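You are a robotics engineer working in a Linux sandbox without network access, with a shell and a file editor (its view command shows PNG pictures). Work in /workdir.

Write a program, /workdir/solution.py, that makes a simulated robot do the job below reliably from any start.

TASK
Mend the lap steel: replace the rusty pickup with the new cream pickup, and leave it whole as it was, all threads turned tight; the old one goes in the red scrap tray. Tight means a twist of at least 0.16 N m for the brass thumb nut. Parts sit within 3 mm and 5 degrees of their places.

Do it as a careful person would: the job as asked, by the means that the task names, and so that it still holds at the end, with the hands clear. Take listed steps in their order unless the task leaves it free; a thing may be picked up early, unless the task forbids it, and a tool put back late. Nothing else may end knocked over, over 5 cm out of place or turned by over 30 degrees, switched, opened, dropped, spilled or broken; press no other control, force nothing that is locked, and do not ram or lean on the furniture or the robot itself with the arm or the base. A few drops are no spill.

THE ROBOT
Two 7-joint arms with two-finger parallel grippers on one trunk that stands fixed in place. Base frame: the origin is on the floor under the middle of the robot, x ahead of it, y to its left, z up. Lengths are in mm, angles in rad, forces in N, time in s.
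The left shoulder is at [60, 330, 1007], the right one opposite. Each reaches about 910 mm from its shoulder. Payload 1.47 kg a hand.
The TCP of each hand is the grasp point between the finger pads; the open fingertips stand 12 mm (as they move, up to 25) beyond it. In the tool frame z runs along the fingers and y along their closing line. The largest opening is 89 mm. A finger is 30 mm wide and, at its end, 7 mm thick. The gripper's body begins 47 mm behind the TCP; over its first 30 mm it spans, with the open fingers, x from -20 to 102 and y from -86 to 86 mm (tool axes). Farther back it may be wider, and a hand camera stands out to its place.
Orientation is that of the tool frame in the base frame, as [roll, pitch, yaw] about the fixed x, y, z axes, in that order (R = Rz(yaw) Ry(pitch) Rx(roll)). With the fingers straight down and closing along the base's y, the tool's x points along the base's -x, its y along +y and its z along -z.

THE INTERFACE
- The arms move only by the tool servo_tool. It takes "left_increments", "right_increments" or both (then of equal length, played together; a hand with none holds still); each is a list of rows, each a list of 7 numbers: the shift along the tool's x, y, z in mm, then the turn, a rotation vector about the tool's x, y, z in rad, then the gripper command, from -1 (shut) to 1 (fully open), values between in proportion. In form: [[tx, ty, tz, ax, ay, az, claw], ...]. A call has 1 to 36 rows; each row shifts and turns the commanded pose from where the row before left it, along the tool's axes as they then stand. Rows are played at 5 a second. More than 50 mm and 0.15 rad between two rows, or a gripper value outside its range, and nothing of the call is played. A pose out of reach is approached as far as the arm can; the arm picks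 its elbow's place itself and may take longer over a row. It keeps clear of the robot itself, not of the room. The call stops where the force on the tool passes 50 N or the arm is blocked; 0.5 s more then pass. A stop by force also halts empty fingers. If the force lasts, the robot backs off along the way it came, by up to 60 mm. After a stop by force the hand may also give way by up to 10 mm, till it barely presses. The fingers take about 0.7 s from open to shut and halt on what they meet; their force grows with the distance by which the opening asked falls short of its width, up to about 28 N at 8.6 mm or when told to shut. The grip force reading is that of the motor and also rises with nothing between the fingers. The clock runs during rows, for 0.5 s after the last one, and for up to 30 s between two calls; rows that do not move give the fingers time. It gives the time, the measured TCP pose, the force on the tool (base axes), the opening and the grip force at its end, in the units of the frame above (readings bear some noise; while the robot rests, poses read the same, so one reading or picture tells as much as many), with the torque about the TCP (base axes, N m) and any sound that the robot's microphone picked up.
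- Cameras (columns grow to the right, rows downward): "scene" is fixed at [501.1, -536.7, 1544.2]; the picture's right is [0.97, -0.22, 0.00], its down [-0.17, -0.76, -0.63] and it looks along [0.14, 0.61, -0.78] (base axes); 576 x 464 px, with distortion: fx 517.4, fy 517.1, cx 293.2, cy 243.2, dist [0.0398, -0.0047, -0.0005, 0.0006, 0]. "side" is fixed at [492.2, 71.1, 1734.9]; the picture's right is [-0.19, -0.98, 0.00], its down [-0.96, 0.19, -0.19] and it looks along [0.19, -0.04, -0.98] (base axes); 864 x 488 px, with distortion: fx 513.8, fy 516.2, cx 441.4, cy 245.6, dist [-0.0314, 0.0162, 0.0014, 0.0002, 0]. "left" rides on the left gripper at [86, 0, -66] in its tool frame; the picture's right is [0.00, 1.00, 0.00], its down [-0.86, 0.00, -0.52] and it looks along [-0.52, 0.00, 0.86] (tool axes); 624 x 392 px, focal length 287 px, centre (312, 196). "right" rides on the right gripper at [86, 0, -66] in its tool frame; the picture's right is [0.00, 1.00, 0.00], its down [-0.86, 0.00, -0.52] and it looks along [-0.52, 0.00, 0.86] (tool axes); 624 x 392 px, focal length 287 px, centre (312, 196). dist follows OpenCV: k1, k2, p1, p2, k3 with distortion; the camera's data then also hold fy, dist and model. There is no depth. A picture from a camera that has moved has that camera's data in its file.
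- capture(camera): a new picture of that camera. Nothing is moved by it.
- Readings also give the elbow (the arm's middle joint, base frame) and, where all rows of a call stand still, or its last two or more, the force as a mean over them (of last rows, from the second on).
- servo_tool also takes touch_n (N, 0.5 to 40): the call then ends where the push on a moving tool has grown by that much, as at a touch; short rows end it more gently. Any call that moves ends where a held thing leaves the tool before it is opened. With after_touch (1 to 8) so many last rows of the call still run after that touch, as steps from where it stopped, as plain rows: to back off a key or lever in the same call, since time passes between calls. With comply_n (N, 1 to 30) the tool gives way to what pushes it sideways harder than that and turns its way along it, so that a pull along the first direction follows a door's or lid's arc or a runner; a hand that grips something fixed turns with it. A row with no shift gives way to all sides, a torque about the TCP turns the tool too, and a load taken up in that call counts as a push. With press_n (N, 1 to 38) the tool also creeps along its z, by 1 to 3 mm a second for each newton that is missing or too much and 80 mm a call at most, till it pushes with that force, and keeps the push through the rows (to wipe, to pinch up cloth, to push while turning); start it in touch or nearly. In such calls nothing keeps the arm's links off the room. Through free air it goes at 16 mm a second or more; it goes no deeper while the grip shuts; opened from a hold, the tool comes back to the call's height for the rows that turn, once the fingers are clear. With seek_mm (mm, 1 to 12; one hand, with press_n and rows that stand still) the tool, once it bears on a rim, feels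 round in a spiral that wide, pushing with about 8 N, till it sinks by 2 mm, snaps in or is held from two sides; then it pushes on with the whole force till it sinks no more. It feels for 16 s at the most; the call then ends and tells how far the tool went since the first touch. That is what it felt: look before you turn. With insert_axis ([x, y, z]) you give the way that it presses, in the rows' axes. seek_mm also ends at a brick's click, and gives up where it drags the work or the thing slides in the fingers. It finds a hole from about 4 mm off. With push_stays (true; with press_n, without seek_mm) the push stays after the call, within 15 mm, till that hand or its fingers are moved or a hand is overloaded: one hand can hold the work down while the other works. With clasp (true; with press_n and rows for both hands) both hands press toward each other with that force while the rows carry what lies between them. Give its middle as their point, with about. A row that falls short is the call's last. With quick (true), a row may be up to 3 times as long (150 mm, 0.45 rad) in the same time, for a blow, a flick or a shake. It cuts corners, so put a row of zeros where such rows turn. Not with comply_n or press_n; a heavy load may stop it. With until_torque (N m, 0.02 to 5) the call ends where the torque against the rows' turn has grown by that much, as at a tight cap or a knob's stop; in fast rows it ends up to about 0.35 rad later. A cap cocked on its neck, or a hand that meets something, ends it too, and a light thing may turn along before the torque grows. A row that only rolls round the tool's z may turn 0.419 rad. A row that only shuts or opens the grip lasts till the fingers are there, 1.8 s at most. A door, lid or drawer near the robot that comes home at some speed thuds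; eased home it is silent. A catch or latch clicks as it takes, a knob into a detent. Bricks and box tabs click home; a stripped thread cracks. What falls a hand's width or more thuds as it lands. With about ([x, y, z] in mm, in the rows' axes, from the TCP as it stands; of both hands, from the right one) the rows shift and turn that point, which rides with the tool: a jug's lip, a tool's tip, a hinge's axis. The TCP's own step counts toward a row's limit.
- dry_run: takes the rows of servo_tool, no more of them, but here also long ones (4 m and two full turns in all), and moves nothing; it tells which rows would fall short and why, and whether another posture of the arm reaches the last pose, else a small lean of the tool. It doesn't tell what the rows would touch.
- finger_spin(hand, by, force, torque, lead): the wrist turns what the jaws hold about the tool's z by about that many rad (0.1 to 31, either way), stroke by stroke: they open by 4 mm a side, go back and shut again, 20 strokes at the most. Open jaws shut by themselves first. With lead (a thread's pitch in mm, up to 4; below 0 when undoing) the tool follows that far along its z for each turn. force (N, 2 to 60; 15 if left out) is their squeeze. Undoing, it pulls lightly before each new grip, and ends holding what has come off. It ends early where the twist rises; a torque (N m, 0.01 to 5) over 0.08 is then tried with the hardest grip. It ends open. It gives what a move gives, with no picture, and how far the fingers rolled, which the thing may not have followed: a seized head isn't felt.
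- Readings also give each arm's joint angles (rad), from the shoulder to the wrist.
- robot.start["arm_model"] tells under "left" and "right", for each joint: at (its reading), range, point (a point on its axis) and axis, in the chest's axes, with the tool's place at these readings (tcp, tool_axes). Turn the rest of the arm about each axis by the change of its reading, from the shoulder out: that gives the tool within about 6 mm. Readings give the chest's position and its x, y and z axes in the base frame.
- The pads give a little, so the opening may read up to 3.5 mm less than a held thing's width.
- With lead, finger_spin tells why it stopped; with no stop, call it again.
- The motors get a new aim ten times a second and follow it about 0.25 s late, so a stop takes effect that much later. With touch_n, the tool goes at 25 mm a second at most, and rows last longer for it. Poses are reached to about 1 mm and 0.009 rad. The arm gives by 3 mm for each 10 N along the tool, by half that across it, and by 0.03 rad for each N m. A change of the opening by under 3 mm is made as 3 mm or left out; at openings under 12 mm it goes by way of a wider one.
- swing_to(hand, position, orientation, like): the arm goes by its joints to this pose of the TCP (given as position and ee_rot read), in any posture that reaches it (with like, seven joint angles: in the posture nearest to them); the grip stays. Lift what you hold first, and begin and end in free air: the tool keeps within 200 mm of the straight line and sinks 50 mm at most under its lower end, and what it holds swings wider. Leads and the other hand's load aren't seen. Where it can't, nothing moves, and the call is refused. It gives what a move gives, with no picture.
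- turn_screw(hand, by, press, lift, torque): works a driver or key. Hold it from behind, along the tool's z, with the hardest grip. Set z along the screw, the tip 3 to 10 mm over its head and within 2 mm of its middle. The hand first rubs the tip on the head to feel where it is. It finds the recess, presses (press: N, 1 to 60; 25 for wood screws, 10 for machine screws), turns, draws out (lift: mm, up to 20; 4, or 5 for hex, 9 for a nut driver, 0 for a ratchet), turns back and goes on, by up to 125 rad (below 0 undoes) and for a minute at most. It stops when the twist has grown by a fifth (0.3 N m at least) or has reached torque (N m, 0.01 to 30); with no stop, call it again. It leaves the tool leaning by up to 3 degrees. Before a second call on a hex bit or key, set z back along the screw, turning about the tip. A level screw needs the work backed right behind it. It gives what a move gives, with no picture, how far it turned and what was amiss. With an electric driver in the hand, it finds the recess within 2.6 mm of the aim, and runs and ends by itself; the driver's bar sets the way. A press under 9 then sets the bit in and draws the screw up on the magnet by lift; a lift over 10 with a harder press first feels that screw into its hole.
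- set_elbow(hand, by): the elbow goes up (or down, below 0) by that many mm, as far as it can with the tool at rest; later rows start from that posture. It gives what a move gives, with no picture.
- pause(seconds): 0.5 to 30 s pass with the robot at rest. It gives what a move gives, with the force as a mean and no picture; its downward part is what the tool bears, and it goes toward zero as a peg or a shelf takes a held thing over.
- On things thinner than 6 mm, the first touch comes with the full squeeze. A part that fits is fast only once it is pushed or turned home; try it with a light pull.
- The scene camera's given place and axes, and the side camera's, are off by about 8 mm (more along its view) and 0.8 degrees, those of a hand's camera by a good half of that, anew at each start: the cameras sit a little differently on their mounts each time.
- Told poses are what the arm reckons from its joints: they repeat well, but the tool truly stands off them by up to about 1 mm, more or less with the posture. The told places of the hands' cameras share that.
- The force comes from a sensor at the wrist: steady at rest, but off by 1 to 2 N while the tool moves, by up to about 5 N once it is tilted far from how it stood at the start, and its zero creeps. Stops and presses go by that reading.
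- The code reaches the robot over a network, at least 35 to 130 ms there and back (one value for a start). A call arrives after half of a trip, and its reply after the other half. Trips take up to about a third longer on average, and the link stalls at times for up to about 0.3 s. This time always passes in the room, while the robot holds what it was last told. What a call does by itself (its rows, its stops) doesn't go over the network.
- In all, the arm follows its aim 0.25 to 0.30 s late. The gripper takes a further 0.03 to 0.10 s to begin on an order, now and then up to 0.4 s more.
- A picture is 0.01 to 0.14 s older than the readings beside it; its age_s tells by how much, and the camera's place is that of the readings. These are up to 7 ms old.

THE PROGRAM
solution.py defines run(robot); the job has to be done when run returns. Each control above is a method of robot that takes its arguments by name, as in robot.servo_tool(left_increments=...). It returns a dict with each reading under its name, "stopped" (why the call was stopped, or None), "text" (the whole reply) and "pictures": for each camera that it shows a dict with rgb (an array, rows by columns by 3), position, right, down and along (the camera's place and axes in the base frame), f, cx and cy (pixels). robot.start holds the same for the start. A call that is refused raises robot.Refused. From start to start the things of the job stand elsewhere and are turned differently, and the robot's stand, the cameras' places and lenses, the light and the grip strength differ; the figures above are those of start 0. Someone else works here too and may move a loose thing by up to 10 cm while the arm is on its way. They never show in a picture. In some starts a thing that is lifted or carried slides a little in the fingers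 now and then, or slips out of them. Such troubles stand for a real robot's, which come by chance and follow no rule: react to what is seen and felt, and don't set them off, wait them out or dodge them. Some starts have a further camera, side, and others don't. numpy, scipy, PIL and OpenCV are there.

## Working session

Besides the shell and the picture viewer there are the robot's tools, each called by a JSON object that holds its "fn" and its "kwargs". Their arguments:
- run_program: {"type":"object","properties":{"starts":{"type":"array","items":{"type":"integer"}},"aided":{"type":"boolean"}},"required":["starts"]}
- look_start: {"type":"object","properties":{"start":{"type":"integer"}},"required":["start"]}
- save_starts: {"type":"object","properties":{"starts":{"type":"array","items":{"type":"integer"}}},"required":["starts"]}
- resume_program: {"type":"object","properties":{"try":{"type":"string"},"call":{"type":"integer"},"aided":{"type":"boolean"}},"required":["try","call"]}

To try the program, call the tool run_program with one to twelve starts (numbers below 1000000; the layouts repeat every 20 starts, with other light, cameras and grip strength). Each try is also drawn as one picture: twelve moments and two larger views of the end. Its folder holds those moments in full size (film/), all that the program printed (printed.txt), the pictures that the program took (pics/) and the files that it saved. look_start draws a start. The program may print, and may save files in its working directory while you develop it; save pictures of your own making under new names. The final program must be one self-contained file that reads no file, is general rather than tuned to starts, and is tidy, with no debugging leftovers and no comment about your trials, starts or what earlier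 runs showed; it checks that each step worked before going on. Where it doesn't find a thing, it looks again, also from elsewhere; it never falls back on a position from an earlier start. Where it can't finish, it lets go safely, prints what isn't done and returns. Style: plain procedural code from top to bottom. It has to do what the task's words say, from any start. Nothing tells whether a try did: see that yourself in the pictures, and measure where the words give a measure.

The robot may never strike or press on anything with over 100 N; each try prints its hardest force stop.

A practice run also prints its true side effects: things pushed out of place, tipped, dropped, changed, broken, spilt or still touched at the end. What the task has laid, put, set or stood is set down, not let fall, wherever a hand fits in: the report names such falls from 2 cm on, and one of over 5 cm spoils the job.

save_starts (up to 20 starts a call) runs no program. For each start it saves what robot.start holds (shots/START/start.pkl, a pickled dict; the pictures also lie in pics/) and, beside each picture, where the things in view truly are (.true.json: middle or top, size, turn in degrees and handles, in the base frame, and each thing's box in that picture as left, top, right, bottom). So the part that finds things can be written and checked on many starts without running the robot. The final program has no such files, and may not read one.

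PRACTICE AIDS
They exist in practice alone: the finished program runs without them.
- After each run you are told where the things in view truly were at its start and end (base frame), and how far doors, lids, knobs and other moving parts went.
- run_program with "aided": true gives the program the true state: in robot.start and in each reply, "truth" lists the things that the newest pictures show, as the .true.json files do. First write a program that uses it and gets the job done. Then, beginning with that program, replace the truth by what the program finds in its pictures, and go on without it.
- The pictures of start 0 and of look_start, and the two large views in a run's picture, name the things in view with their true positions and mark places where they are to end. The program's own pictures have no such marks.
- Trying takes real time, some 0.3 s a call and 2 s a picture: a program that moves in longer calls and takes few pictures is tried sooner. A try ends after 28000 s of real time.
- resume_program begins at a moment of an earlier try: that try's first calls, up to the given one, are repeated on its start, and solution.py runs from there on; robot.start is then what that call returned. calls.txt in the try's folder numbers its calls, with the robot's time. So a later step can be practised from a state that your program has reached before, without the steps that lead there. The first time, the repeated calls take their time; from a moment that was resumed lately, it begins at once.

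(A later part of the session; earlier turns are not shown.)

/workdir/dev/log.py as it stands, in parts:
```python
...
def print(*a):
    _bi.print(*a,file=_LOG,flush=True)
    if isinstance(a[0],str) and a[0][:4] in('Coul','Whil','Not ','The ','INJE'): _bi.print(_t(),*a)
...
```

{"fn": "run_program", "kwargs": {"starts": [312,313,314,315,316,317,318,319,320,321,322,323]}}

```text
start 312: the program ran to its end; ended at 660 s after 189 calls; force stops 0; side effects: none; picture: runs/064_start312/film.png
truly, at the start (base frame, mm): new cream pickup middle [586.0, -32.0, 751.0], turned -11.0 degrees; chrome hand rest middle [735.0, 200.0, 794.0], turned -90.0 degrees; brass thumb nut middle [671.0, 200.0, 803.0], turned -90.0 degrees; rusty pickup middle [735.0, 200.0, 783.0], turned -90.0 degrees; scrap top [595.0, -200.0, 744.0], turned -90.0 degrees; red scrap tray middle [595.0, -200.0, 755.0], turned -90.0 degrees; lap steel guitar middle [735.0, -82.0, 768.0], turned -90.0 degrees
truly, at the end (base frame, mm): new cream pickup middle [735.0, 200.0, 783.0], turned 90.0 degrees; chrome hand rest middle [735.0, 199.0, 794.0], turned -90.0 degrees; brass thumb nut middle [671.0, 200.0, 803.0], turned -113.0 degrees; rusty pickup middle [594.0, -197.0, 755.0], turned 0.0 degrees; scrap top [595.0, -200.0, 744.0], turned -90.0 degrees; red scrap tray middle [595.0, -200.0, 755.0], turned -90.0 degrees
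The lap steel is mended.

start 313: the program ran to its end; ended at 619 s after 171 calls; force stops 0; side effects: none; picture: runs/064_start313/film.png
truly, at the start (base frame, mm): new cream pickup middle [564.0, 176.0, 751.0], turned -26.0 degrees; chrome hand rest middle [735.0, 300.0, 794.0], turned -90.0 degrees; brass thumb nut middle [671.0, 300.0, 803.0], turned -90.0 degrees; rusty pickup middle [735.0, 300.0, 783.0], turned -90.0 degrees; scrap top [595.0, -100.0, 744.0], turned -90.0 degrees; red scrap tray middle [595.0, -100.0, 755.0], turned -90.0 degrees
truly, at the end (base frame, mm): new cream pickup middle [736.0, 301.0, 783.0], turned -90.0 degrees; chrome hand rest middle [736.0, 301.0, 794.0], turned -90.0 degrees; brass thumb nut middle [672.0, 301.0, 803.0], turned 67.0 degrees; rusty pickup middle [596.0, -102.0, 755.0], turned -180.0 degrees; scrap top [595.0, -100.0, 744.0], turned -90.0 degrees
The lap steel is mended.

start 314: the program ran to its end; ended at 625 s after 173 calls; force stops 0; side effects: none; picture: runs/064_start314/film.png
truly, at the start (base frame, mm): new cream pickup middle [553.0, 16.0, 751.0], turned 156.0 degrees; chrome hand rest middle [735.0, 250.0, 794.0], turned -90.0 degrees; brass thumb nut middle [671.0, 250.0, 803.0], turned -90.0 degrees; rusty pickup middle [735.0, 250.0, 783.0], turned -90.0 degrees; scrap top [595.0, -150.0, 744.0], turned -90.0 degrees; red scrap tray middle [595.0, -150.0, 755.0], turned -90.0 degrees; lap steel guitar middle [735.0, -32.0, 768.0], turned -90.0 degrees
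truly, at the end (base frame, mm): new cream pickup middle [735.0, 249.0, 783.0], turned -90.0 degrees; chrome hand rest middle [735.0, 249.0, 794.0], turned -90.0 degrees; brass thumb nut middle [671.0, 249.0, 803.0], turned 65.0 degrees; rusty pickup middle [596.0, -154.0, 755.0], turned -180.0 degrees; scrap top [595.0, -150.0, 744.0], turned -90.0 degrees; red scrap tray middle [595.0, -150.0, 755.0], turned -90.0 degrees
The lap steel is mended.

start 315: the program ran to its end; ended at 633 s after 184 calls; force stops 0; side effects: none; picture: runs/064_start315/film.png
truly, at the start (base frame, mm): new cream pickup middle [558.0, 62.0, 751.0], turned 145.0 degrees; chrome hand rest middle [735.0, 200.0, 794.0], turned -90.0 degrees; brass thumb nut middle [671.0, 200.0, 803.0], turned -90.0 degrees; rusty pickup middle [735.0, 200.0, 783.0], turned -90.0 degrees; scrap top [595.0, -200.0, 744.0], turned -90.0 degrees; red scrap tray middle [595.0, -200.0, 755.0], turned -90.0 degrees; lap steel guitar middle [735.0, -82.0, 768.0], turned -90.0 degrees
truly, at the end (base frame, mm): new cream pickup middle [736.0, 199.0, 783.0], turned 90.0 degrees; chrome hand rest middle [736.0, 199.0, 794.0], turned -90.0 degrees; brass thumb nut middle [671.0, 199.0, 803.0], turned -119.0 degrees; rusty pickup middle [595.0, -199.0, 755.0], turned 0.0 degrees; scrap top [595.0, -200.0, 744.0], turned -90.0 degrees; red scrap tray middle [595.0, -200.0, 755.0], turned -90.0 degrees
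The lap steel is mended.

start 316: the program ran to its end; ended at 633 s after 183 calls; force stops 0; side effects: none; picture: runs/064_start316/film.png
truly, at the start (base frame, mm): new cream pickup middle [566.0, 144.0, 751.0], turned 122.0 degrees; chrome hand rest middle [735.0, 200.0, 794.0], turned -90.0 degrees; brass thumb nut middle [671.0, 200.0, 803.0], turned -90.0 degrees; rusty pickup middle [735.0, 200.0, 783.0], turned -90.0 degrees; scrap top [595.0, -200.0, 744.0], turned -90.0 degrees; red scrap tray middle [595.0, -200.0, 755.0], turned -90.0 degrees; lap steel guitar middle [735.0, -81.0, 768.0], turned -90.0 degrees
truly, at the end (base frame, mm): new cream pickup middle [735.0, 202.0, 783.0], turned 90.0 degrees; chrome hand rest middle [736.0, 201.0, 794.0], turned -90.0 degrees; brass thumb nut middle [671.0, 201.0, 803.0], turned -117.0 degrees; rusty pickup middle [595.0, -199.0, 755.0], turned 0.0 degrees; scrap top [595.0, -200.0, 744.0], turned -90.0 degrees; red scrap tray middle [595.0, -200.0, 755.0], turned -90.0 degrees
The lap steel is mended.

start 317: the program ran to its end; ended at 689 s after 175 calls; force stops 0; side effects: none; picture: runs/064_start317/film.png
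truly, at the start (base frame, mm): new cream pickup middle [537.0, 239.0, 751.0], turned -11.0 degrees; chrome hand rest middle [735.0, 250.0, 794.0], turned -90.0 degrees; brass thumb nut middle [671.0, 250.0, 803.0], turned -90.0 degrees; rusty pickup middle [735.0, 250.0, 783.0], turned -90.0 degrees; scrap top [595.0, -150.0, 744.0], turned -90.0 degrees; red scrap tray middle [595.0, -150.0, 755.0], turned -90.0 degrees; lap steel guitar middle [735.0, -32.0, 768.0], turned -90.0 degrees
truly, at the end (base frame, mm): new cream pickup middle [735.0, 251.0, 783.0], turned -90.0 degrees; chrome hand rest middle [735.0, 251.0, 794.0], turned -90.0 degrees; brass thumb nut middle [671.0, 251.0, 803.0], turned 43.0 degrees; rusty pickup middle [594.0, -152.0, 755.0], turned -180.0 degrees; scrap top [595.0, -150.0, 744.0], turned -90.0 degrees; red scrap tray middle [595.0, -150.0, 755.0], turned -90.0 degrees
The lap steel is mended.

start 318: the program ran to its end; ended at 650 s after 198 calls; force stops 0; side effects: none; picture: runs/064_start318/film.png
truly, at the start (base frame, mm): new cream pickup middle [586.0, -62.0, 751.0], turned 150.0 degrees; chrome hand rest middle [735.0, 100.0, 794.0], turned -90.0 degrees; brass thumb nut middle [671.0, 100.0, 803.0], turned -90.0 degrees; rusty pickup middle [735.0, 100.0, 783.0], turned -90.0 degrees; scrap top [595.0, -300.0, 744.0], turned -90.0 degrees; red scrap tray middle [595.0, -300.0, 755.0], turned -90.0 degrees; lap steel guitar middle [735.0, -182.0, 768.0], turned -90.0 degrees
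truly, at the end (base frame, mm): new cream pickup middle [734.0, 99.0, 783.0], turned -90.0 degrees; chrome hand rest middle [735.0, 100.0, 794.0], turned -90.0 degrees; brass thumb nut middle [670.0, 99.0, 803.0], turned -119.0 degrees; rusty pickup middle [596.0, -299.0, 755.0], turned 0.0 degrees; scrap top [595.0, -300.0, 744.0], turned -90.0 degrees; red scrap tray middle [595.0, -300.0, 755.0], turned -90.0 degrees
The lap steel is mended.

start 319: the program ran to its end; ended at 637 s after 192 calls; force stops 0; side effects: none; picture: runs/064_start319/film.png
truly, at the start (base frame, mm): new cream pickup middle [612.0, 109.0, 751.0], turned 177.0 degrees; chrome hand rest middle [735.0, 200.0, 794.0], turned -90.0 degrees; brass thumb nut middle [671.0, 200.0, 803.0], turned -90.0 degrees; rusty pickup middle [735.0, 200.0, 783.0], turned -90.0 degrees; scrap top [595.0, -200.0, 744.0], turned -90.0 degrees; red scrap tray middle [595.0, -200.0, 755.0], turned -90.0 degrees; lap steel guitar middle [735.0, -82.0, 768.0], turned -90.0 degrees
truly, at the end (base frame, mm): new cream pickup middle [735.0, 201.0, 783.0], turned -90.0 degrees; chrome hand rest middle [736.0, 200.0, 794.0], turned -90.0 degrees; brass thumb nut middle [671.0, 200.0, 803.0], turned -116.0 degrees; rusty pickup middle [595.0, -199.0, 755.0], turned 0.0 degrees; scrap top [595.0, -200.0, 744.0], turned -90.0 degrees; red scrap tray middle [595.0, -200.0, 755.0], turned -90.0 degrees
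The lap steel is mended.

start 320: the program ran to its end; ended at 637 s after 185 calls; force stops 0; side effects: none; picture: runs/064_start320/film.png
truly, at the start (base frame, mm): new cream pickup middle [594.0, -16.0, 751.0], turned 176.0 degrees; chrome hand rest middle [735.0, 200.0, 794.0], turned -90.0 degrees; brass thumb nut middle [671.0, 200.0, 803.0], turned -90.0 degrees; rusty pickup middle [735.0, 200.0, 783.0], turned -90.0 degrees; scrap top [595.0, -200.0, 744.0], turned -90.0 degrees; red scrap tray middle [595.0, -200.0, 755.0], turned -90.0 degrees
truly, at the end (base frame, mm): new cream pickup middle [736.0, 200.0, 783.0], turned -90.0 degrees; chrome hand rest middle [736.0, 199.0, 794.0], turned -90.0 degrees; brass thumb nut middle [671.0, 200.0, 803.0], turned -117.0 degrees; rusty pickup middle [594.0, -199.0, 755.0], turned 0.0 degrees; scrap top [595.0, -200.0, 744.0], turned -90.0 degrees; red scrap tray middle [595.0, -200.0, 755.0], turned -90.0 degrees
The lap steel is mended.

start 321: the program ran to its end; ended at 674 s after 192 calls; force stops 0; side effects: none; picture: runs/064_start321/film.png
truly, at the start (base frame, mm): new cream pickup middle [569.0, -168.0, 751.0], turned -10.0 degrees; chrome hand rest middle [735.0, 100.0, 794.0], turned -90.0 degrees; brass thumb nut middle [671.0, 100.0, 803.0], turned -90.0 degrees; rusty pickup middle [735.0, 100.0, 783.0], turned -90.0 degrees; scrap top [595.0, -300.0, 744.0], turned -90.0 degrees; red scrap tray middle [595.0, -300.0, 755.0], turned -90.0 degrees
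truly, at the end (base frame, mm): new cream pickup middle [734.0, 100.0, 783.0], turned 90.0 degrees; chrome hand rest middle [735.0, 100.0, 794.0], turned -90.0 degrees; brass thumb nut middle [671.0, 100.0, 803.0], turned 29.0 degrees; rusty pickup middle [595.0, -299.0, 755.0], turned 0.0 degrees; scrap top [595.0, -300.0, 744.0], turned -90.0 degrees; red scrap tray middle [595.0, -300.0, 755.0], turned -90.0 degrees
The lap steel is mended.

start 322: the program ran to its end; ended at 633 s after 183 calls; force stops 0; side effects: none; picture: runs/064_start322/film.png
truly, at the start (base frame, mm): new cream pickup middle [591.0, 121.0, 751.0], turned 144.0 degrees; chrome hand rest middle [735.0, 200.0, 794.0], turned -90.0 degrees; brass thumb nut middle [671.0, 200.0, 803.0], turned -90.0 degrees; rusty pickup middle [735.0, 200.0, 783.0], turned -90.0 degrees; scrap top [595.0, -200.0, 744.0], turned -90.0 degrees; red scrap tray middle [595.0, -200.0, 755.0], turned -90.0 degrees; lap steel guitar middle [735.0, -82.0, 768.0], turned -90.0 degrees
truly, at the end (base frame, mm): new cream pickup middle [735.0, 200.0, 783.0], turned 90.0 degrees; chrome hand rest middle [735.0, 200.0, 794.0], turned -90.0 degrees; brass thumb nut middle [671.0, 200.0, 803.0], turned -117.0 degrees; rusty pickup middle [595.0, -199.0, 755.0], turned 0.0 degrees; scrap top [595.0, -200.0, 744.0], turned -90.0 degrees; red scrap tray middle [595.0, -200.0, 755.0], turned -90.0 degrees
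The lap steel is mended.

start 323: the program ran to its end; ended at 618 s after 183 calls; force stops 0; side effects: none; picture: runs/064_start323/film.png
truly, at the start (base frame, mm): new cream pickup middle [558.0, 149.0, 751.0], turned -78.0 degrees; chrome hand rest middle [735.0, 200.0, 794.0], turned -90.0 degrees; brass thumb nut middle [671.0, 200.0, 803.0], turned -90.0 degrees; rusty pickup middle [735.0, 200.0, 783.0], turned -90.0 degrees; scrap top [595.0, -200.0, 744.0], turned -90.0 degrees; red scrap tray middle [595.0, -200.0, 755.0], turned -90.0 degrees; lap steel guitar middle [735.0, -82.0, 768.0], turned -90.0 degrees
truly, at the end (base frame, mm): new cream pickup middle [736.0, 201.0, 783.0], turned -90.0 degrees; chrome hand rest middle [735.0, 201.0, 794.0], turned -90.0 degrees; brass thumb nut middle [672.0, 201.0, 803.0], turned -119.0 degrees; rusty pickup middle [595.0, -198.0, 755.0], turned 0.0 degrees; scrap top [595.0, -200.0, 744.0], turned -90.0 degrees; red scrap tray middle [595.0, -200.0, 755.0], turned -90.0 degrees
The lap steel is mended.
```

```bash
cd /workdir; cat > dev/ends.py <<'EOF'
import cv2,glob,sys,numpy as np
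ims=[]
for d in sorted(glob.glob(f'/workdir/runs/{sys.argv[1]}_*')):
    fs=sorted(f for f in glob.glob(d+'/pics/*.png') if f.endswith(('left.png','right.png')))
    im=cv2.imread(fs[-1])[20:330,110:510].copy(); cv2.putText(im,d.split('_')[-1],(5,16),0,0.5,(0,255,255),1); ims.append(im)
while len(ims)%4: ims.append(ims[0]*0)
cv2.imwrite('/workdir/v/m1.png',np.vstack([np.hstack(ims[i:i+4]) for i in range(0,len(ims),4)]))
EOF
python3 dev/ends.py 064
```

```text
(no output)
```

View /workdir/v/m1.png

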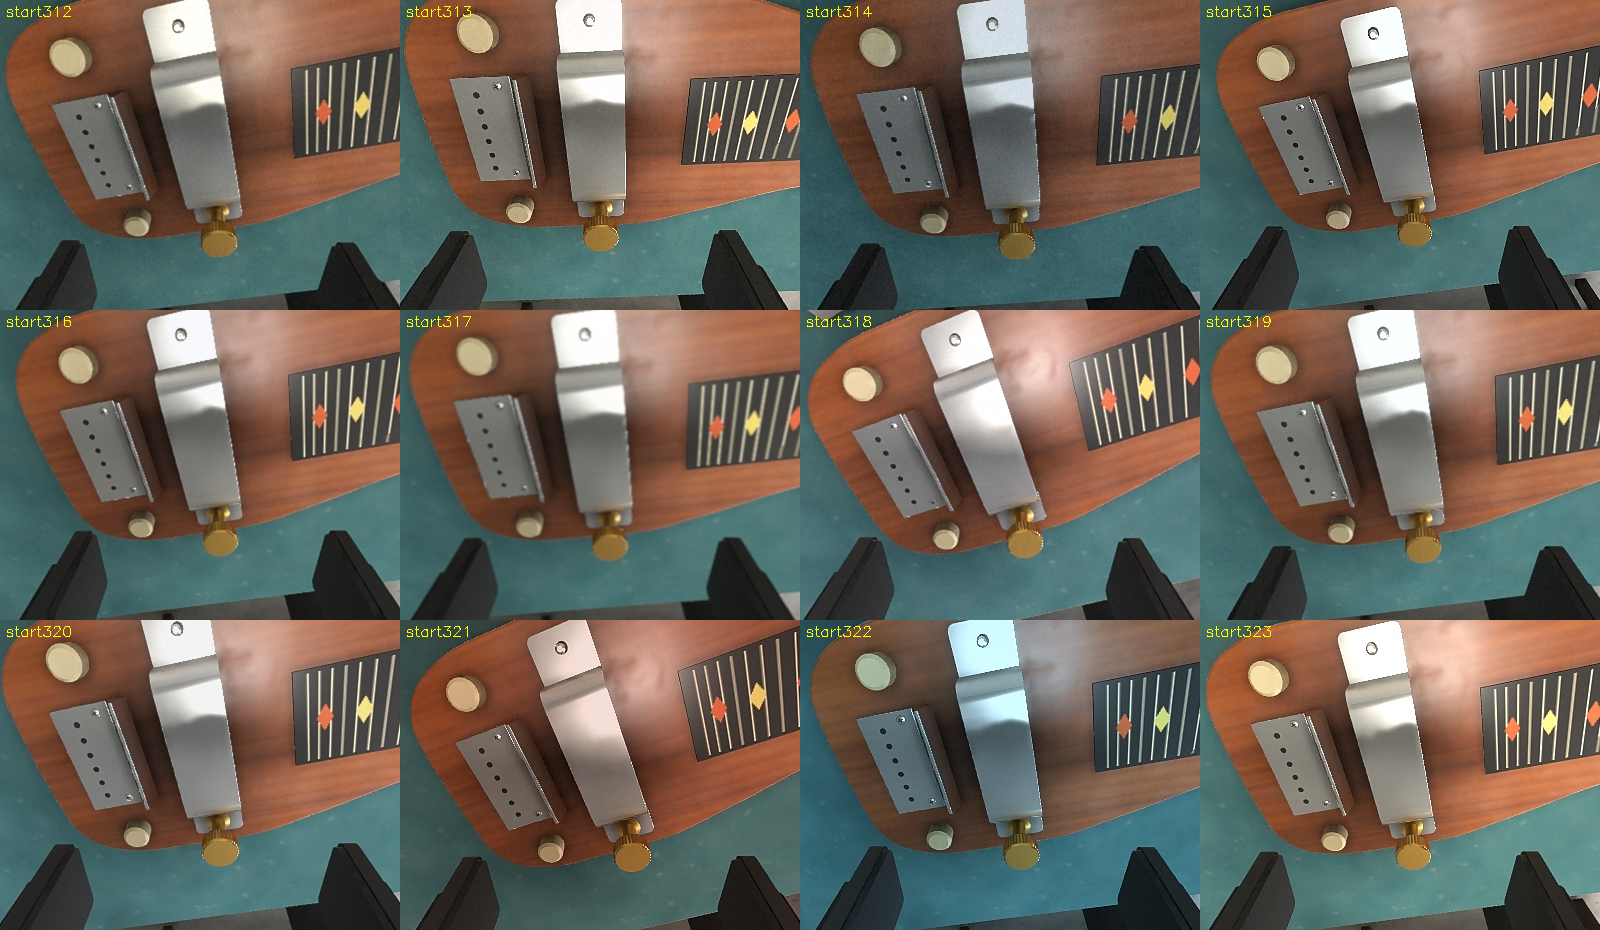

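{"fn": "run_program", "kwargs": {"starts": [324,325,326,327,328,329,330,331,332,333,334,335]}}

```text
start 324: the program ran to its end; ended at 651 s after 189 calls; force stops 0; side effects: none; picture: runs/065_start324/film.png
truly, at the start (base frame, mm): new cream pickup middle [585.0, 177.0, 751.0], turned -111.0 degrees; chrome hand rest middle [735.0, 300.0, 794.0], turned -90.0 degrees; brass thumb nut middle [671.0, 300.0, 803.0], turned -90.0 degrees; rusty pickup middle [735.0, 300.0, 783.0], turned -90.0 degrees; scrap top [595.0, -100.0, 744.0], turned -90.0 degrees; red scrap tray middle [595.0, -100.0, 755.0], turned -90.0 degrees; lap steel guitar middle [735.0, 19.0, 768.0], turned -90.0 degrees
truly, at the end (base frame, mm): new cream pickup middle [736.0, 302.0, 783.0], turned -90.0 degrees; chrome hand rest middle [736.0, 301.0, 794.0], turned -90.0 degrees; brass thumb nut middle [672.0, 301.0, 803.0], turned -110.0 degrees; rusty pickup middle [596.0, -102.0, 755.0], turned 180.0 degrees; scrap top [595.0, -100.0, 744.0], turned -90.0 degrees; leaflet middle [948.0, 368.0, 873.0], turned -87.0 degrees
Could not yet put the old pickup in the tray: the old pickup slipped from the fingers.
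The lap steel is mended.

start 325: the program ran to its end; ended at 622 s after 170 calls; force stops 0; side effects: none; picture: runs/065_start325/film.png
truly, at the start (base frame, mm): new cream pickup middle [574.0, 178.0, 751.0], turned 2.0 degrees; chrome hand rest middle [735.0, 250.0, 794.0], turned -90.0 degrees; brass thumb nut middle [671.0, 250.0, 803.0], turned -90.0 degrees; rusty pickup middle [735.0, 250.0, 783.0], turned -90.0 degrees; scrap top [595.0, -150.0, 744.0], turned -90.0 degrees; red scrap tray middle [595.0, -150.0, 755.0], turned -90.0 degrees
truly, at the end (base frame, mm): new cream pickup middle [735.0, 251.0, 783.0], turned 90.0 degrees; chrome hand rest middle [735.0, 251.0, 794.0], turned -90.0 degrees; brass thumb nut middle [671.0, 251.0, 803.0], turned -152.0 degrees; rusty pickup middle [597.0, -152.0, 755.0], turned -180.0 degrees; scrap top [595.0, -150.0, 744.0], turned -90.0 degrees; red scrap tray middle [595.0, -150.0, 755.0], turned -90.0 degrees
The lap steel is mended.

start 326: the program ran to its end; ended at 635 s after 185 calls; force stops 0; side effects: none; picture: runs/065_start326/film.png
truly, at the start (base frame, mm): new cream pickup middle [558.0, -8.0, 751.0], turned 100.0 degrees; chrome hand rest middle [735.0, 200.0, 794.0], turned -90.0 degrees; brass thumb nut middle [671.0, 200.0, 803.0], turned -90.0 degrees; rusty pickup middle [735.0, 200.0, 783.0], turned -90.0 degrees; scrap top [595.0, -200.0, 744.0], turned -90.0 degrees; red scrap tray middle [595.0, -200.0, 755.0], turned -90.0 degrees; lap steel guitar middle [735.0, -82.0, 768.0], turned -90.0 degrees
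truly, at the end (base frame, mm): new cream pickup middle [735.0, 200.0, 783.0], turned 90.0 degrees; chrome hand rest middle [736.0, 200.0, 794.0], turned -90.0 degrees; brass thumb nut middle [671.0, 200.0, 803.0], turned -117.0 degrees; rusty pickup middle [595.0, -198.0, 755.0], turned 0.0 degrees; scrap top [595.0, -200.0, 744.0], turned -90.0 degrees; red scrap tray middle [595.0, -200.0, 755.0], turned -90.0 degrees
The lap steel is mended.

start 327: the program ran to its end; ended at 664 s after 189 calls; force stops 0; side effects: none; picture: runs/065_start327/film.png
truly, at the start (base frame, mm): new cream pickup middle [550.0, -34.0, 751.0], turned 178.0 degrees; chrome hand rest middle [735.0, 200.0, 794.0], turned -90.0 degrees; brass thumb nut middle [671.0, 200.0, 803.0], turned -90.0 degrees; rusty pickup middle [735.0, 200.0, 783.0], turned -90.0 degrees; scrap top [595.0, -200.0, 744.0], turned -90.0 degrees; red scrap tray middle [595.0, -200.0, 755.0], turned -90.0 degrees; lap steel guitar middle [735.0, -82.0, 768.0], turned -90.0 degrees
truly, at the end (base frame, mm): new cream pickup middle [735.0, 201.0, 783.0], turned -90.0 degrees; chrome hand rest middle [736.0, 201.0, 794.0], turned -90.0 degrees; brass thumb nut middle [671.0, 201.0, 803.0], turned 35.0 degrees; rusty pickup middle [596.0, -200.0, 755.0], turned 0.0 degrees; scrap top [595.0, -200.0, 744.0], turned -90.0 degrees; red scrap tray middle [595.0, -200.0, 755.0], turned -90.0 degrees
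The lap steel is mended.

start 328: the program ran to its end; ended at 635 s after 193 calls; force stops 0; side effects: none; picture: runs/065_start328/film.png
truly, at the start (base frame, mm): new cream pickup middle [585.0, 117.0, 751.0], turned -42.0 degrees; chrome hand rest middle [735.0, 150.0, 794.0], turned -90.0 degrees; brass thumb nut middle [671.0, 150.0, 803.0], turned -90.0 degrees; rusty pickup middle [735.0, 150.0, 783.0], turned -90.0 degrees; scrap top [595.0, -250.0, 744.0], turned -90.0 degrees; red scrap tray middle [595.0, -250.0, 755.0], turned -90.0 degrees
truly, at the end (base frame, mm): new cream pickup middle [736.0, 149.0, 783.0], turned -90.0 degrees; chrome hand rest middle [736.0, 150.0, 794.0], turned -90.0 degrees; brass thumb nut middle [671.0, 150.0, 803.0], turned -118.0 degrees; rusty pickup middle [594.0, -249.0, 755.0], turned 0.0 degrees; scrap top [595.0, -250.0, 744.0], turned -90.0 degrees; red scrap tray middle [595.0, -250.0, 755.0], turned -90.0 degrees
The lap steel is mended.

start 329: the program ran to its end; ended at 633 s after 186 calls; force stops 0; side effects: none; picture: runs/065_start329/film.png
truly, at the start (base frame, mm): new cream pickup middle [556.0, 56.0, 751.0], turned 34.0 degrees; chrome hand rest middle [735.0, 200.0, 794.0], turned -90.0 degrees; brass thumb nut middle [671.0, 200.0, 803.0], turned -90.0 degrees; rusty pickup middle [735.0, 200.0, 783.0], turned -90.0 degrees; scrap top [595.0, -200.0, 744.0], turned -90.0 degrees; red scrap tray middle [595.0, -200.0, 755.0], turned -90.0 degrees; lap steel guitar middle [735.0, -81.0, 768.0], turned -90.0 degrees
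truly, at the end (base frame, mm): new cream pickup middle [735.0, 200.0, 783.0], turned 90.0 degrees; chrome hand rest middle [735.0, 200.0, 794.0], turned -90.0 degrees; brass thumb nut middle [671.0, 200.0, 803.0], turned -111.0 degrees; rusty pickup middle [595.0, -199.0, 755.0], turned 0.0 degrees; scrap top [595.0, -200.0, 744.0], turned -90.0 degrees; red scrap tray middle [595.0, -200.0, 755.0], turned -90.0 degrees
The lap steel is mended.

start 330: the program ran to its end; ended at 698 s after 217 calls; force stops 0; side effects: none; picture: runs/065_start330/film.png
truly, at the start (base frame, mm): new cream pickup middle [554.0, 128.0, 751.0], turned -34.0 degrees; chrome hand rest middle [735.0, 200.0, 794.0], turned -90.0 degrees; brass thumb nut middle [671.0, 200.0, 803.0], turned -90.0 degrees; rusty pickup middle [735.0, 200.0, 783.0], turned -90.0 degrees; scrap top [595.0, -200.0, 744.0], turned -90.0 degrees; red scrap tray middle [595.0, -200.0, 755.0], turned -90.0 degrees
truly, at the end (base frame, mm): new cream pickup middle [736.0, 200.0, 783.0], turned -90.0 degrees; chrome hand rest middle [736.0, 201.0, 794.0], turned -90.0 degrees; brass thumb nut middle [671.0, 200.0, 803.0], turned 76.0 degrees; rusty pickup middle [595.0, -199.0, 755.0], turned 0.0 degrees; scrap top [595.0, -200.0, 744.0], turned -90.0 degrees; red scrap tray middle [595.0, -200.0, 755.0], turned -90.0 degrees
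Could not yet screw the nut tight: the nut is not where it was.
The lap steel is mended.

start 331: the program ran to its end; ended at 733 s after 231 calls; force stops 0; side effects: none; picture: runs/065_start331/film.png
truly, at the start (base frame, mm): new cream pickup middle [574.0, -128.0, 751.0], turned -173.0 degrees; chrome hand rest middle [735.0, 100.0, 794.0], turned -90.0 degrees; brass thumb nut middle [671.0, 100.0, 803.0], turned -90.0 degrees; rusty pickup middle [735.0, 100.0, 783.0], turned -90.0 degrees; scrap top [595.0, -300.0, 744.0], turned -90.0 degrees; red scrap tray middle [595.0, -300.0, 755.0], turned -90.0 degrees
truly, at the end (base frame, mm): new cream pickup middle [734.0, 101.0, 783.0], turned -90.0 degrees; chrome hand rest middle [735.0, 100.0, 794.0], turned -90.0 degrees; brass thumb nut middle [670.0, 101.0, 803.0], turned 33.0 degrees; rusty pickup middle [594.0, -299.0, 755.0], turned 0.0 degrees; scrap top [595.0, -300.0, 744.0], turned -90.0 degrees; red scrap tray middle [595.0, -300.0, 755.0], turned -90.0 degrees
Could not yet fit the new pickup: the fingers missed the new pickup.
The lap steel is mended.

start 332: the program ran to its end; ended at 625 s after 184 calls; force stops 0; side effects: none; picture: runs/065_start332/film.png
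truly, at the start (base frame, mm): new cream pickup middle [586.0, -32.0, 751.0], turned -11.0 degrees; chrome hand rest middle [735.0, 200.0, 794.0], turned -90.0 degrees; brass thumb nut middle [671.0, 200.0, 803.0], turned -90.0 degrees; rusty pickup middle [735.0, 200.0, 783.0], turned -90.0 degrees; scrap top [595.0, -200.0, 744.0], turned -90.0 degrees; red scrap tray middle [595.0, -200.0, 755.0], turned -90.0 degrees; lap steel guitar middle [735.0, -82.0, 768.0], turned -90.0 degrees
truly, at the end (base frame, mm): new cream pickup middle [735.0, 199.0, 783.0], turned 90.0 degrees; chrome hand rest middle [734.0, 199.0, 794.0], turned -90.0 degrees; brass thumb nut middle [671.0, 199.0, 803.0], turned -116.0 degrees; rusty pickup middle [595.0, -198.0, 755.0], turned 0.0 degrees; scrap top [595.0, -200.0, 744.0], turned -90.0 degrees; red scrap tray middle [595.0, -200.0, 755.0], turned -90.0 degrees
The lap steel is mended.

start 333: the program ran to its end; ended at 587 s after 168 calls; force stops 0; side effects: none; picture: runs/065_start333/film.png
truly, at the start (base frame, mm): new cream pickup middle [564.0, 176.0, 751.0], turned -26.0 degrees; chrome hand rest middle [735.0, 300.0, 794.0], turned -90.0 degrees; brass thumb nut middle [671.0, 300.0, 803.0], turned -90.0 degrees; rusty pickup middle [735.0, 300.0, 783.0], turned -90.0 degrees; scrap top [595.0, -100.0, 744.0], turned -90.0 degrees; red scrap tray middle [595.0, -100.0, 755.0], turned -90.0 degrees; lap steel guitar middle [735.0, 18.0, 768.0], turned -90.0 degrees
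truly, at the end (base frame, mm): new cream pickup middle [735.0, 299.0, 783.0], turned -90.0 degrees; chrome hand rest middle [735.0, 299.0, 794.0], turned -90.0 degrees; brass thumb nut middle [671.0, 299.0, 803.0], turned 69.0 degrees; scrap top [595.0, -100.0, 744.0], turned -90.0 degrees
The lap steel is mended.

start 334: the program ran to its end; ended at 804 s after 286 calls; force stops 0; side effects: none; picture: runs/065_start334/film.png
truly, at the start (base frame, mm): new cream pickup middle [553.0, 16.0, 751.0], turned 156.0 degrees; chrome hand rest middle [735.0, 250.0, 794.0], turned -90.0 degrees; brass thumb nut middle [671.0, 250.0, 803.0], turned -90.0 degrees; rusty pickup middle [735.0, 250.0, 783.0], turned -90.0 degrees; scrap top [595.0, -150.0, 744.0], turned -90.0 degrees; red scrap tray middle [595.0, -150.0, 755.0], turned -90.0 degrees; lap steel guitar middle [735.0, -32.0, 768.0], turned -90.0 degrees
truly, at the end (base frame, mm): new cream pickup middle [735.0, 249.0, 783.0], turned -90.0 degrees; chrome hand rest middle [735.0, 249.0, 794.0], turned -90.0 degrees; brass thumb nut middle [671.0, 249.0, 803.0], turned -91.0 degrees; rusty pickup middle [597.0, -153.0, 755.0], turned -180.0 degrees; scrap top [595.0, -150.0, 744.0], turned -90.0 degrees; red scrap tray middle [595.0, -150.0, 755.0], turned -90.0 degrees
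Could not yet fit the new pickup: the new pickup slipped from the fingers.
Could not yet fit the new pickup: the new pickup slipped from the fingers.
Could not yet fit the new pickup: the new pickup slipped from the fingers.
The lap steel is mended.

start 335: the program ran to its end; ended at 631 s after 188 calls; force stops 0; side effects: none; picture: runs/065_start335/film.png
truly, at the start (base frame, mm): new cream pickup middle [558.0, 62.0, 751.0], turned 145.0 degrees; chrome hand rest middle [735.0, 200.0, 794.0], turned -90.0 degrees; brass thumb nut middle [671.0, 200.0, 803.0], turned -90.0 degrees; rusty pickup middle [735.0, 200.0, 783.0], turned -90.0 degrees; scrap top [595.0, -200.0, 744.0], turned -90.0 degrees; red scrap tray middle [595.0, -200.0, 755.0], turned -90.0 degrees; lap steel guitar middle [735.0, -82.0, 768.0], turned -90.0 degrees
truly, at the end (base frame, mm): new cream pickup middle [735.0, 200.0, 783.0], turned 90.0 degrees; chrome hand rest middle [735.0, 199.0, 794.0], turned -90.0 degrees; brass thumb nut middle [671.0, 200.0, 803.0], turned -116.0 degrees; rusty pickup middle [595.0, -198.0, 755.0], turned 0.0 degrees; scrap top [595.0, -200.0, 744.0], turned -90.0 degrees; red scrap tray middle [595.0, -200.0, 755.0], turned -90.0 degrees
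The lap steel is mended.
```

{"fn": "run_program", "kwargs": {"starts": [336,337,338,339,340,341,342,343,344,345,346,347]}}

```text
start 336: the program ran to its end; ended at 702 s after 199 calls; force stops 0; side effects: none; picture: runs/066_start336/film.png
truly, at the start (base frame, mm): new cream pickup middle [566.0, 144.0, 751.0], turned 122.0 degrees; chrome hand rest middle [735.0, 200.0, 794.0], turned -90.0 degrees; brass thumb nut middle [671.0, 200.0, 803.0], turned -90.0 degrees; rusty pickup middle [735.0, 200.0, 783.0], turned -90.0 degrees; scrap top [595.0, -200.0, 744.0], turned -90.0 degrees; red scrap tray middle [595.0, -200.0, 755.0], turned -90.0 degrees
truly, at the end (base frame, mm): new cream pickup middle [736.0, 202.0, 783.0], turned 90.0 degrees; chrome hand rest middle [736.0, 201.0, 794.0], turned -90.0 degrees; brass thumb nut middle [671.0, 202.0, 803.0], turned -134.0 degrees; rusty pickup middle [596.0, -199.0, 755.0], turned 0.0 degrees; scrap top [595.0, -200.0, 744.0], turned -90.0 degrees; red scrap tray middle [595.0, -200.0, 755.0], turned -90.0 degrees
The lap steel is mended.

start 337: the program ran to its end; ended at 816 s after 235 calls; force stops 0; side effects: none; picture: runs/066_start337/film.png
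truly, at the start (base frame, mm): new cream pickup middle [537.0, 239.0, 751.0], turned -11.0 degrees; chrome hand rest middle [735.0, 250.0, 794.0], turned -90.0 degrees; brass thumb nut middle [671.0, 250.0, 803.0], turned -90.0 degrees; rusty pickup middle [735.0, 250.0, 783.0], turned -90.0 degrees; scrap top [595.0, -150.0, 744.0], turned -90.0 degrees; red scrap tray middle [595.0, -150.0, 755.0], turned -90.0 degrees; lap steel guitar middle [735.0, -32.0, 768.0], turned -90.0 degrees
truly, at the end (base frame, mm): new cream pickup middle [736.0, 252.0, 783.0], turned -90.0 degrees; chrome hand rest middle [736.0, 252.0, 794.0], turned -90.0 degrees; brass thumb nut middle [671.0, 251.0, 803.0], turned 91.0 degrees; scrap top [595.0, -150.0, 744.0], turned -90.0 degrees; red scrap tray middle [595.0, -150.0, 755.0], turned -90.0 degrees
Could not yet take the nut off: the nut slipped from the fingers.
Could not yet put the old pickup in the tray: the old pickup slipped from the fingers.
The lap steel is mended.

start 338: the program ran to its end; ended at 634 s after 181 calls; force stops 0; side effects: none; picture: runs/066_start338/film.png
truly, at the start (base frame, mm): new cream pickup middle [586.0, -62.0, 751.0], turned 150.0 degrees; chrome hand rest middle [735.0, 100.0, 794.0], turned -90.0 degrees; brass thumb nut middle [671.0, 100.0, 803.0], turned -90.0 degrees; rusty pickup middle [735.0, 100.0, 783.0], turned -90.0 degrees; scrap top [595.0, -300.0, 744.0], turned -90.0 degrees; red scrap tray middle [595.0, -300.0, 755.0], turned -90.0 degrees; lap steel guitar middle [735.0, -182.0, 768.0], turned -90.0 degrees
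truly, at the end (base frame, mm): new cream pickup middle [734.0, 99.0, 783.0], turned -90.0 degrees; chrome hand rest middle [735.0, 99.0, 794.0], turned -90.0 degrees; brass thumb nut middle [671.0, 99.0, 803.0], turned -121.0 degrees; rusty pickup middle [595.0, -299.0, 755.0], turned 0.0 degrees; scrap top [595.0, -300.0, 744.0], turned -90.0 degrees; red scrap tray middle [595.0, -300.0, 755.0], turned -90.0 degrees
The lap steel is mended.

start 339: the program ran to its end; ended at 651 s after 189 calls; force stops 0; side effects: none; picture: runs/066_start339/film.png
truly, at the start (base frame, mm): new cream pickup middle [612.0, 109.0, 751.0], turned 177.0 degrees; chrome hand rest middle [735.0, 200.0, 794.0], turned -90.0 degrees; brass thumb nut middle [671.0, 200.0, 803.0], turned -90.0 degrees; rusty pickup middle [735.0, 200.0, 783.0], turned -90.0 degrees; scrap top [595.0, -200.0, 744.0], turned -90.0 degrees; red scrap tray middle [595.0, -200.0, 755.0], turned -90.0 degrees; lap steel guitar middle [735.0, -82.0, 768.0], turned -90.0 degrees
truly, at the end (base frame, mm): new cream pickup middle [735.0, 200.0, 783.0], turned -90.0 degrees; chrome hand rest middle [735.0, 200.0, 794.0], turned -90.0 degrees; brass thumb nut middle [671.0, 200.0, 803.0], turned 63.0 degrees; rusty pickup middle [595.0, -197.0, 755.0], turned 0.0 degrees; scrap top [595.0, -200.0, 744.0], turned -90.0 degrees; red scrap tray middle [595.0, -200.0, 755.0], turned -90.0 degrees
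The lap steel is mended.

start 340: the program ran to its end; ended at 667 s after 184 calls; force stops 0; side effects: none; picture: runs/066_start340/film.png
truly, at the start (base frame, mm): new cream pickup middle [594.0, -16.0, 751.0], turned 176.0 degrees; chrome hand rest middle [735.0, 200.0, 794.0], turned -90.0 degrees; brass thumb nut middle [671.0, 200.0, 803.0], turned -90.0 degrees; rusty pickup middle [735.0, 200.0, 783.0], turned -90.0 degrees; scrap top [595.0, -200.0, 744.0], turned -90.0 degrees; red scrap tray middle [595.0, -200.0, 755.0], turned -90.0 degrees; lap steel guitar middle [735.0, -82.0, 768.0], turned -90.0 degrees
truly, at the end (base frame, mm): new cream pickup middle [735.0, 201.0, 783.0], turned -90.0 degrees; chrome hand rest middle [735.0, 201.0, 794.0], turned -90.0 degrees; brass thumb nut middle [671.0, 201.0, 803.0], turned -111.0 degrees; rusty pickup middle [595.0, -198.0, 755.0], turned 0.0 degrees; scrap top [595.0, -200.0, 744.0], turned -90.0 degrees; red scrap tray middle [595.0, -200.0, 755.0], turned -90.0 degrees
The lap steel is mended.

start 341: the program ran to its end; ended at 649 s after 187 calls; force stops 0; side effects: none; picture: runs/066_start341/film.png
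truly, at the start (base frame, mm): new cream pickup middle [569.0, -168.0, 751.0], turned -10.0 degrees; chrome hand rest middle [735.0, 100.0, 794.0], turned -90.0 degrees; brass thumb nut middle [671.0, 100.0, 803.0], turned -90.0 degrees; rusty pickup middle [735.0, 100.0, 783.0], turned -90.0 degrees; scrap top [595.0, -300.0, 744.0], turned -90.0 degrees; red scrap tray middle [595.0, -300.0, 755.0], turned -90.0 degrees; lap steel guitar middle [735.0, -182.0, 768.0], turned -90.0 degrees
truly, at the end (base frame, mm): new cream pickup middle [735.0, 99.0, 783.0], turned 90.0 degrees; chrome hand rest middle [735.0, 99.0, 794.0], turned -90.0 degrees; brass thumb nut middle [671.0, 100.0, 803.0], turned -114.0 degrees; rusty pickup middle [596.0, -298.0, 755.0], turned 0.0 degrees; scrap top [595.0, -300.0, 744.0], turned -90.0 degrees; red scrap tray middle [595.0, -300.0, 755.0], turned -90.0 degrees
The lap steel is mended.

start 342: the program ran to its end; ended at 631 s after 183 calls; force stops 0; side effects: none; picture: runs/066_start342/film.png
truly, at the start (base frame, mm): new cream pickup middle [591.0, 121.0, 751.0], turned 144.0 degrees; chrome hand rest middle [735.0, 200.0, 794.0], turned -90.0 degrees; brass thumb nut middle [671.0, 200.0, 803.0], turned -90.0 degrees; rusty pickup middle [735.0, 200.0, 783.0], turned -90.0 degrees; scrap top [595.0, -200.0, 744.0], turned -90.0 degrees; red scrap tray middle [595.0, -200.0, 755.0], turned -90.0 degrees; lap steel guitar middle [735.0, -82.0, 768.0], turned -90.0 degrees
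truly, at the end (base frame, mm): new cream pickup middle [736.0, 199.0, 783.0], turned 90.0 degrees; chrome hand rest middle [736.0, 199.0, 794.0], turned -90.0 degrees; brass thumb nut middle [671.0, 200.0, 803.0], turned -118.0 degrees; rusty pickup middle [596.0, -199.0, 755.0], turned 0.0 degrees; scrap top [595.0, -200.0, 744.0], turned -90.0 degrees; red scrap tray middle [595.0, -200.0, 755.0], turned -90.0 degrees
The lap steel is mended.

start 343: the program ran to its end; ended at 619 s after 187 calls; force stops 0; side effects: none; picture: runs/066_start343/film.png
truly, at the start (base frame, mm): new cream pickup middle [558.0, 150.0, 751.0], turned -78.0 degrees; chrome hand rest middle [735.0, 200.0, 794.0], turned -90.0 degrees; brass thumb nut middle [671.0, 200.0, 803.0], turned -90.0 degrees; rusty pickup middle [735.0, 200.0, 783.0], turned -90.0 degrees; scrap top [595.0, -200.0, 744.0], turned -90.0 degrees; red scrap tray middle [595.0, -200.0, 755.0], turned -90.0 degrees
truly, at the end (base frame, mm): new cream pickup middle [735.0, 200.0, 783.0], turned -90.0 degrees; chrome hand rest middle [736.0, 200.0, 794.0], turned -90.0 degrees; brass thumb nut middle [671.0, 200.0, 803.0], turned -118.0 degrees; rusty pickup middle [595.0, -198.0, 755.0], turned 0.0 degrees; scrap top [595.0, -200.0, 744.0], turned -90.0 degrees; red scrap tray middle [595.0, -200.0, 755.0], turned -90.0 degrees
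The lap steel is mended.

start 344: the program ran to its end; ended at 617 s after 173 calls; force stops 0; side effects: none; picture: runs/066_start344/film.png
truly, at the start (base frame, mm): new cream pickup middle [585.0, 177.0, 751.0], turned -111.0 degrees; chrome hand rest middle [735.0, 300.0, 794.0], turned -90.0 degrees; brass thumb nut middle [671.0, 300.0, 803.0], turned -90.0 degrees; rusty pickup middle [735.0, 300.0, 783.0], turned -90.0 degrees; scrap top [595.0, -100.0, 744.0], turned -90.0 degrees; red scrap tray middle [595.0, -100.0, 755.0], turned -90.0 degrees; lap steel guitar middle [735.0, 19.0, 768.0], turned -90.0 degrees
truly, at the end (base frame, mm): new cream pickup middle [736.0, 301.0, 783.0], turned -90.0 degrees; chrome hand rest middle [736.0, 301.0, 794.0], turned -90.0 degrees; brass thumb nut middle [671.0, 301.0, 803.0], turned -85.0 degrees; rusty pickup middle [595.0, -102.0, 755.0], turned -180.0 degrees; scrap top [595.0, -100.0, 744.0], turned -90.0 degrees; leaflet middle [948.0, 368.0, 873.0], turned -87.0 degrees
The lap steel is mended.

start 345: the program ran to its end; ended at 622 s after 172 calls; force stops 0; side effects: none; picture: runs/066_start345/film.png
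truly, at the start (base frame, mm): new cream pickup middle [574.0, 178.0, 751.0], turned 2.0 degrees; chrome hand rest middle [735.0, 250.0, 794.0], turned -90.0 degrees; brass thumb nut middle [671.0, 250.0, 803.0], turned -90.0 degrees; rusty pickup middle [735.0, 250.0, 783.0], turned -90.0 degrees; scrap top [595.0, -150.0, 744.0], turned -90.0 degrees; red scrap tray middle [595.0, -150.0, 755.0], turned -90.0 degrees; lap steel guitar middle [735.0, -32.0, 768.0], turned -90.0 degrees
truly, at the end (base frame, mm): new cream pickup middle [736.0, 250.0, 783.0], turned 90.0 degrees; chrome hand rest middle [736.0, 250.0, 794.0], turned -90.0 degrees; brass thumb nut middle [671.0, 251.0, 803.0], turned 73.0 degrees; rusty pickup middle [595.0, -153.0, 755.0], turned -180.0 degrees; scrap top [595.0, -150.0, 744.0], turned -90.0 degrees; red scrap tray middle [595.0, -150.0, 755.0], turned -90.0 degrees
The lap steel is mended.

start 346: the program ran to its end; ended at 668 s after 205 calls; force stops 0; side effects: none; picture: runs/066_start346/film.png
truly, at the start (base frame, mm): new cream pickup middle [558.0, -8.0, 751.0], turned 100.0 degrees; chrome hand rest middle [735.0, 200.0, 794.0], turned -90.0 degrees; brass thumb nut middle [671.0, 200.0, 803.0], turned -90.0 degrees; rusty pickup middle [735.0, 200.0, 783.0], turned -90.0 degrees; scrap top [595.0, -200.0, 744.0], turned -90.0 degrees; red scrap tray middle [595.0, -200.0, 755.0], turned -90.0 degrees; lap steel guitar middle [735.0, -82.0, 768.0], turned -90.0 degrees
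truly, at the end (base frame, mm): new cream pickup middle [735.0, 200.0, 783.0], turned 90.0 degrees; chrome hand rest middle [735.0, 200.0, 794.0], turned -90.0 degrees; brass thumb nut middle [671.0, 200.0, 803.0], turned -118.0 degrees; rusty pickup middle [596.0, -198.0, 755.0], turned 0.0 degrees; scrap top [595.0, -200.0, 744.0], turned -90.0 degrees; red scrap tray middle [595.0, -200.0, 755.0], turned -90.0 degrees
Could not yet put the hand rest back: the hand rest slipped from the fingers.
The lap steel is mended.

start 347: the program ran to its end; ended at 706 s after 220 calls; force stops 0; side effects: none; picture: runs/066_start347/film.png
truly, at the start (base frame, mm): new cream pickup middle [550.0, -34.0, 751.0], turned 178.0 degrees; chrome hand rest middle [735.0, 200.0, 794.0], turned -90.0 degrees; brass thumb nut middle [671.0, 200.0, 803.0], turned -90.0 degrees; rusty pickup middle [735.0, 200.0, 783.0], turned -90.0 degrees; scrap top [595.0, -200.0, 744.0], turned -90.0 degrees; red scrap tray middle [595.0, -200.0, 755.0], turned -90.0 degrees; lap steel guitar middle [735.0, -82.0, 768.0], turned -90.0 degrees
truly, at the end (base frame, mm): new cream pickup middle [736.0, 201.0, 783.0], turned -90.0 degrees; chrome hand rest middle [736.0, 201.0, 794.0], turned -91.0 degrees; brass thumb nut middle [672.0, 201.0, 803.0], turned 86.0 degrees; rusty pickup middle [596.0, -200.0, 755.0], turned 0.0 degrees; scrap top [595.0, -200.0, 744.0], turned -90.0 degrees; red scrap tray middle [595.0, -200.0, 755.0], turned -90.0 degrees
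Could not yet screw the nut tight: the nut is not where it was.
The lap steel is mended.
```

```bash
cd /workdir; cat > dev/contact.py <<'EOF'
import cv2,glob,sys,json,numpy as np
def pics(run):
    return sorted(f for f in glob.glob(f'/workdir/runs/{run}/pics/*.png'))
def tile(f,s=0.5):
    im=cv2.imread(f); im=cv2.resize(im,(int(624*s),int(392*s)),interpolation=cv2.INTER_AREA)
    cv2.putText(im,f.split('/')[-3][-3:]+' '+f.split('/')[-1][:-4],(3,12),0,0.42,(0,255,255),1); return im
def sheet(fs,cols=5,s=0.5):
    ims=[tile(f,s) for f in fs]
    while len(ims)%cols: ims.append(ims[0]*0)
    cv2.imwrite('/workdir/v/m1.png',np.vstack([np.hstack(ims[i:i+cols]) for i in range(0,len(ims),cols)]))
def red(f):
    im=cv2.imread(f).astype(float); return ((im[...,2]>2.2*im[...,1])&(abs(im[...,1]-im[...,0])<12)&(im[...,2]>70)).mean()
EOF
python3 - <<'EOF'
exec(open('/workdir/dev/contact.py').read())
fs=[]
for run in ('065_start333','066_start337'):
    fs+=[f for f in pics(run) if red(f)>0.08][-2:]
    fs+=[sorted(glob.glob(f'/workdir/runs/{run}/film/*.png'))[-1]]
sheet(fs,3,0.75)
EOF
```

```text
(no output)
```

View /workdir/v/m1.png

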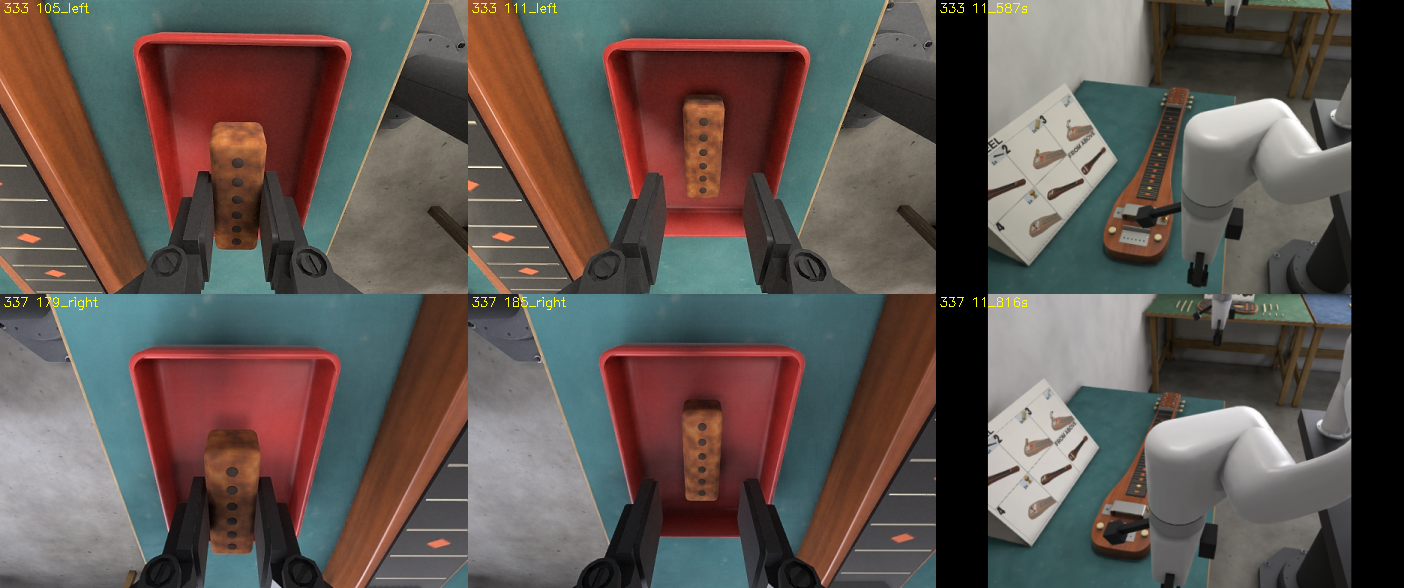

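```bash
cd /workdir; python3 - <<'EOF'
exec(open('/workdir/dev/contact.py').read())
fs=[]
for run in ('065_start330','066_start347'):
    p=pics(run); print(len(p))
    i=[k for k,f in enumerate(p) if 70<int(f.split('/')[-1][:3])<95]
    fs+=[p[k] for k in i][:3]+p[-19:-7]
sheet(fs,5,0.5)
EOF
```

```text
59
60
```

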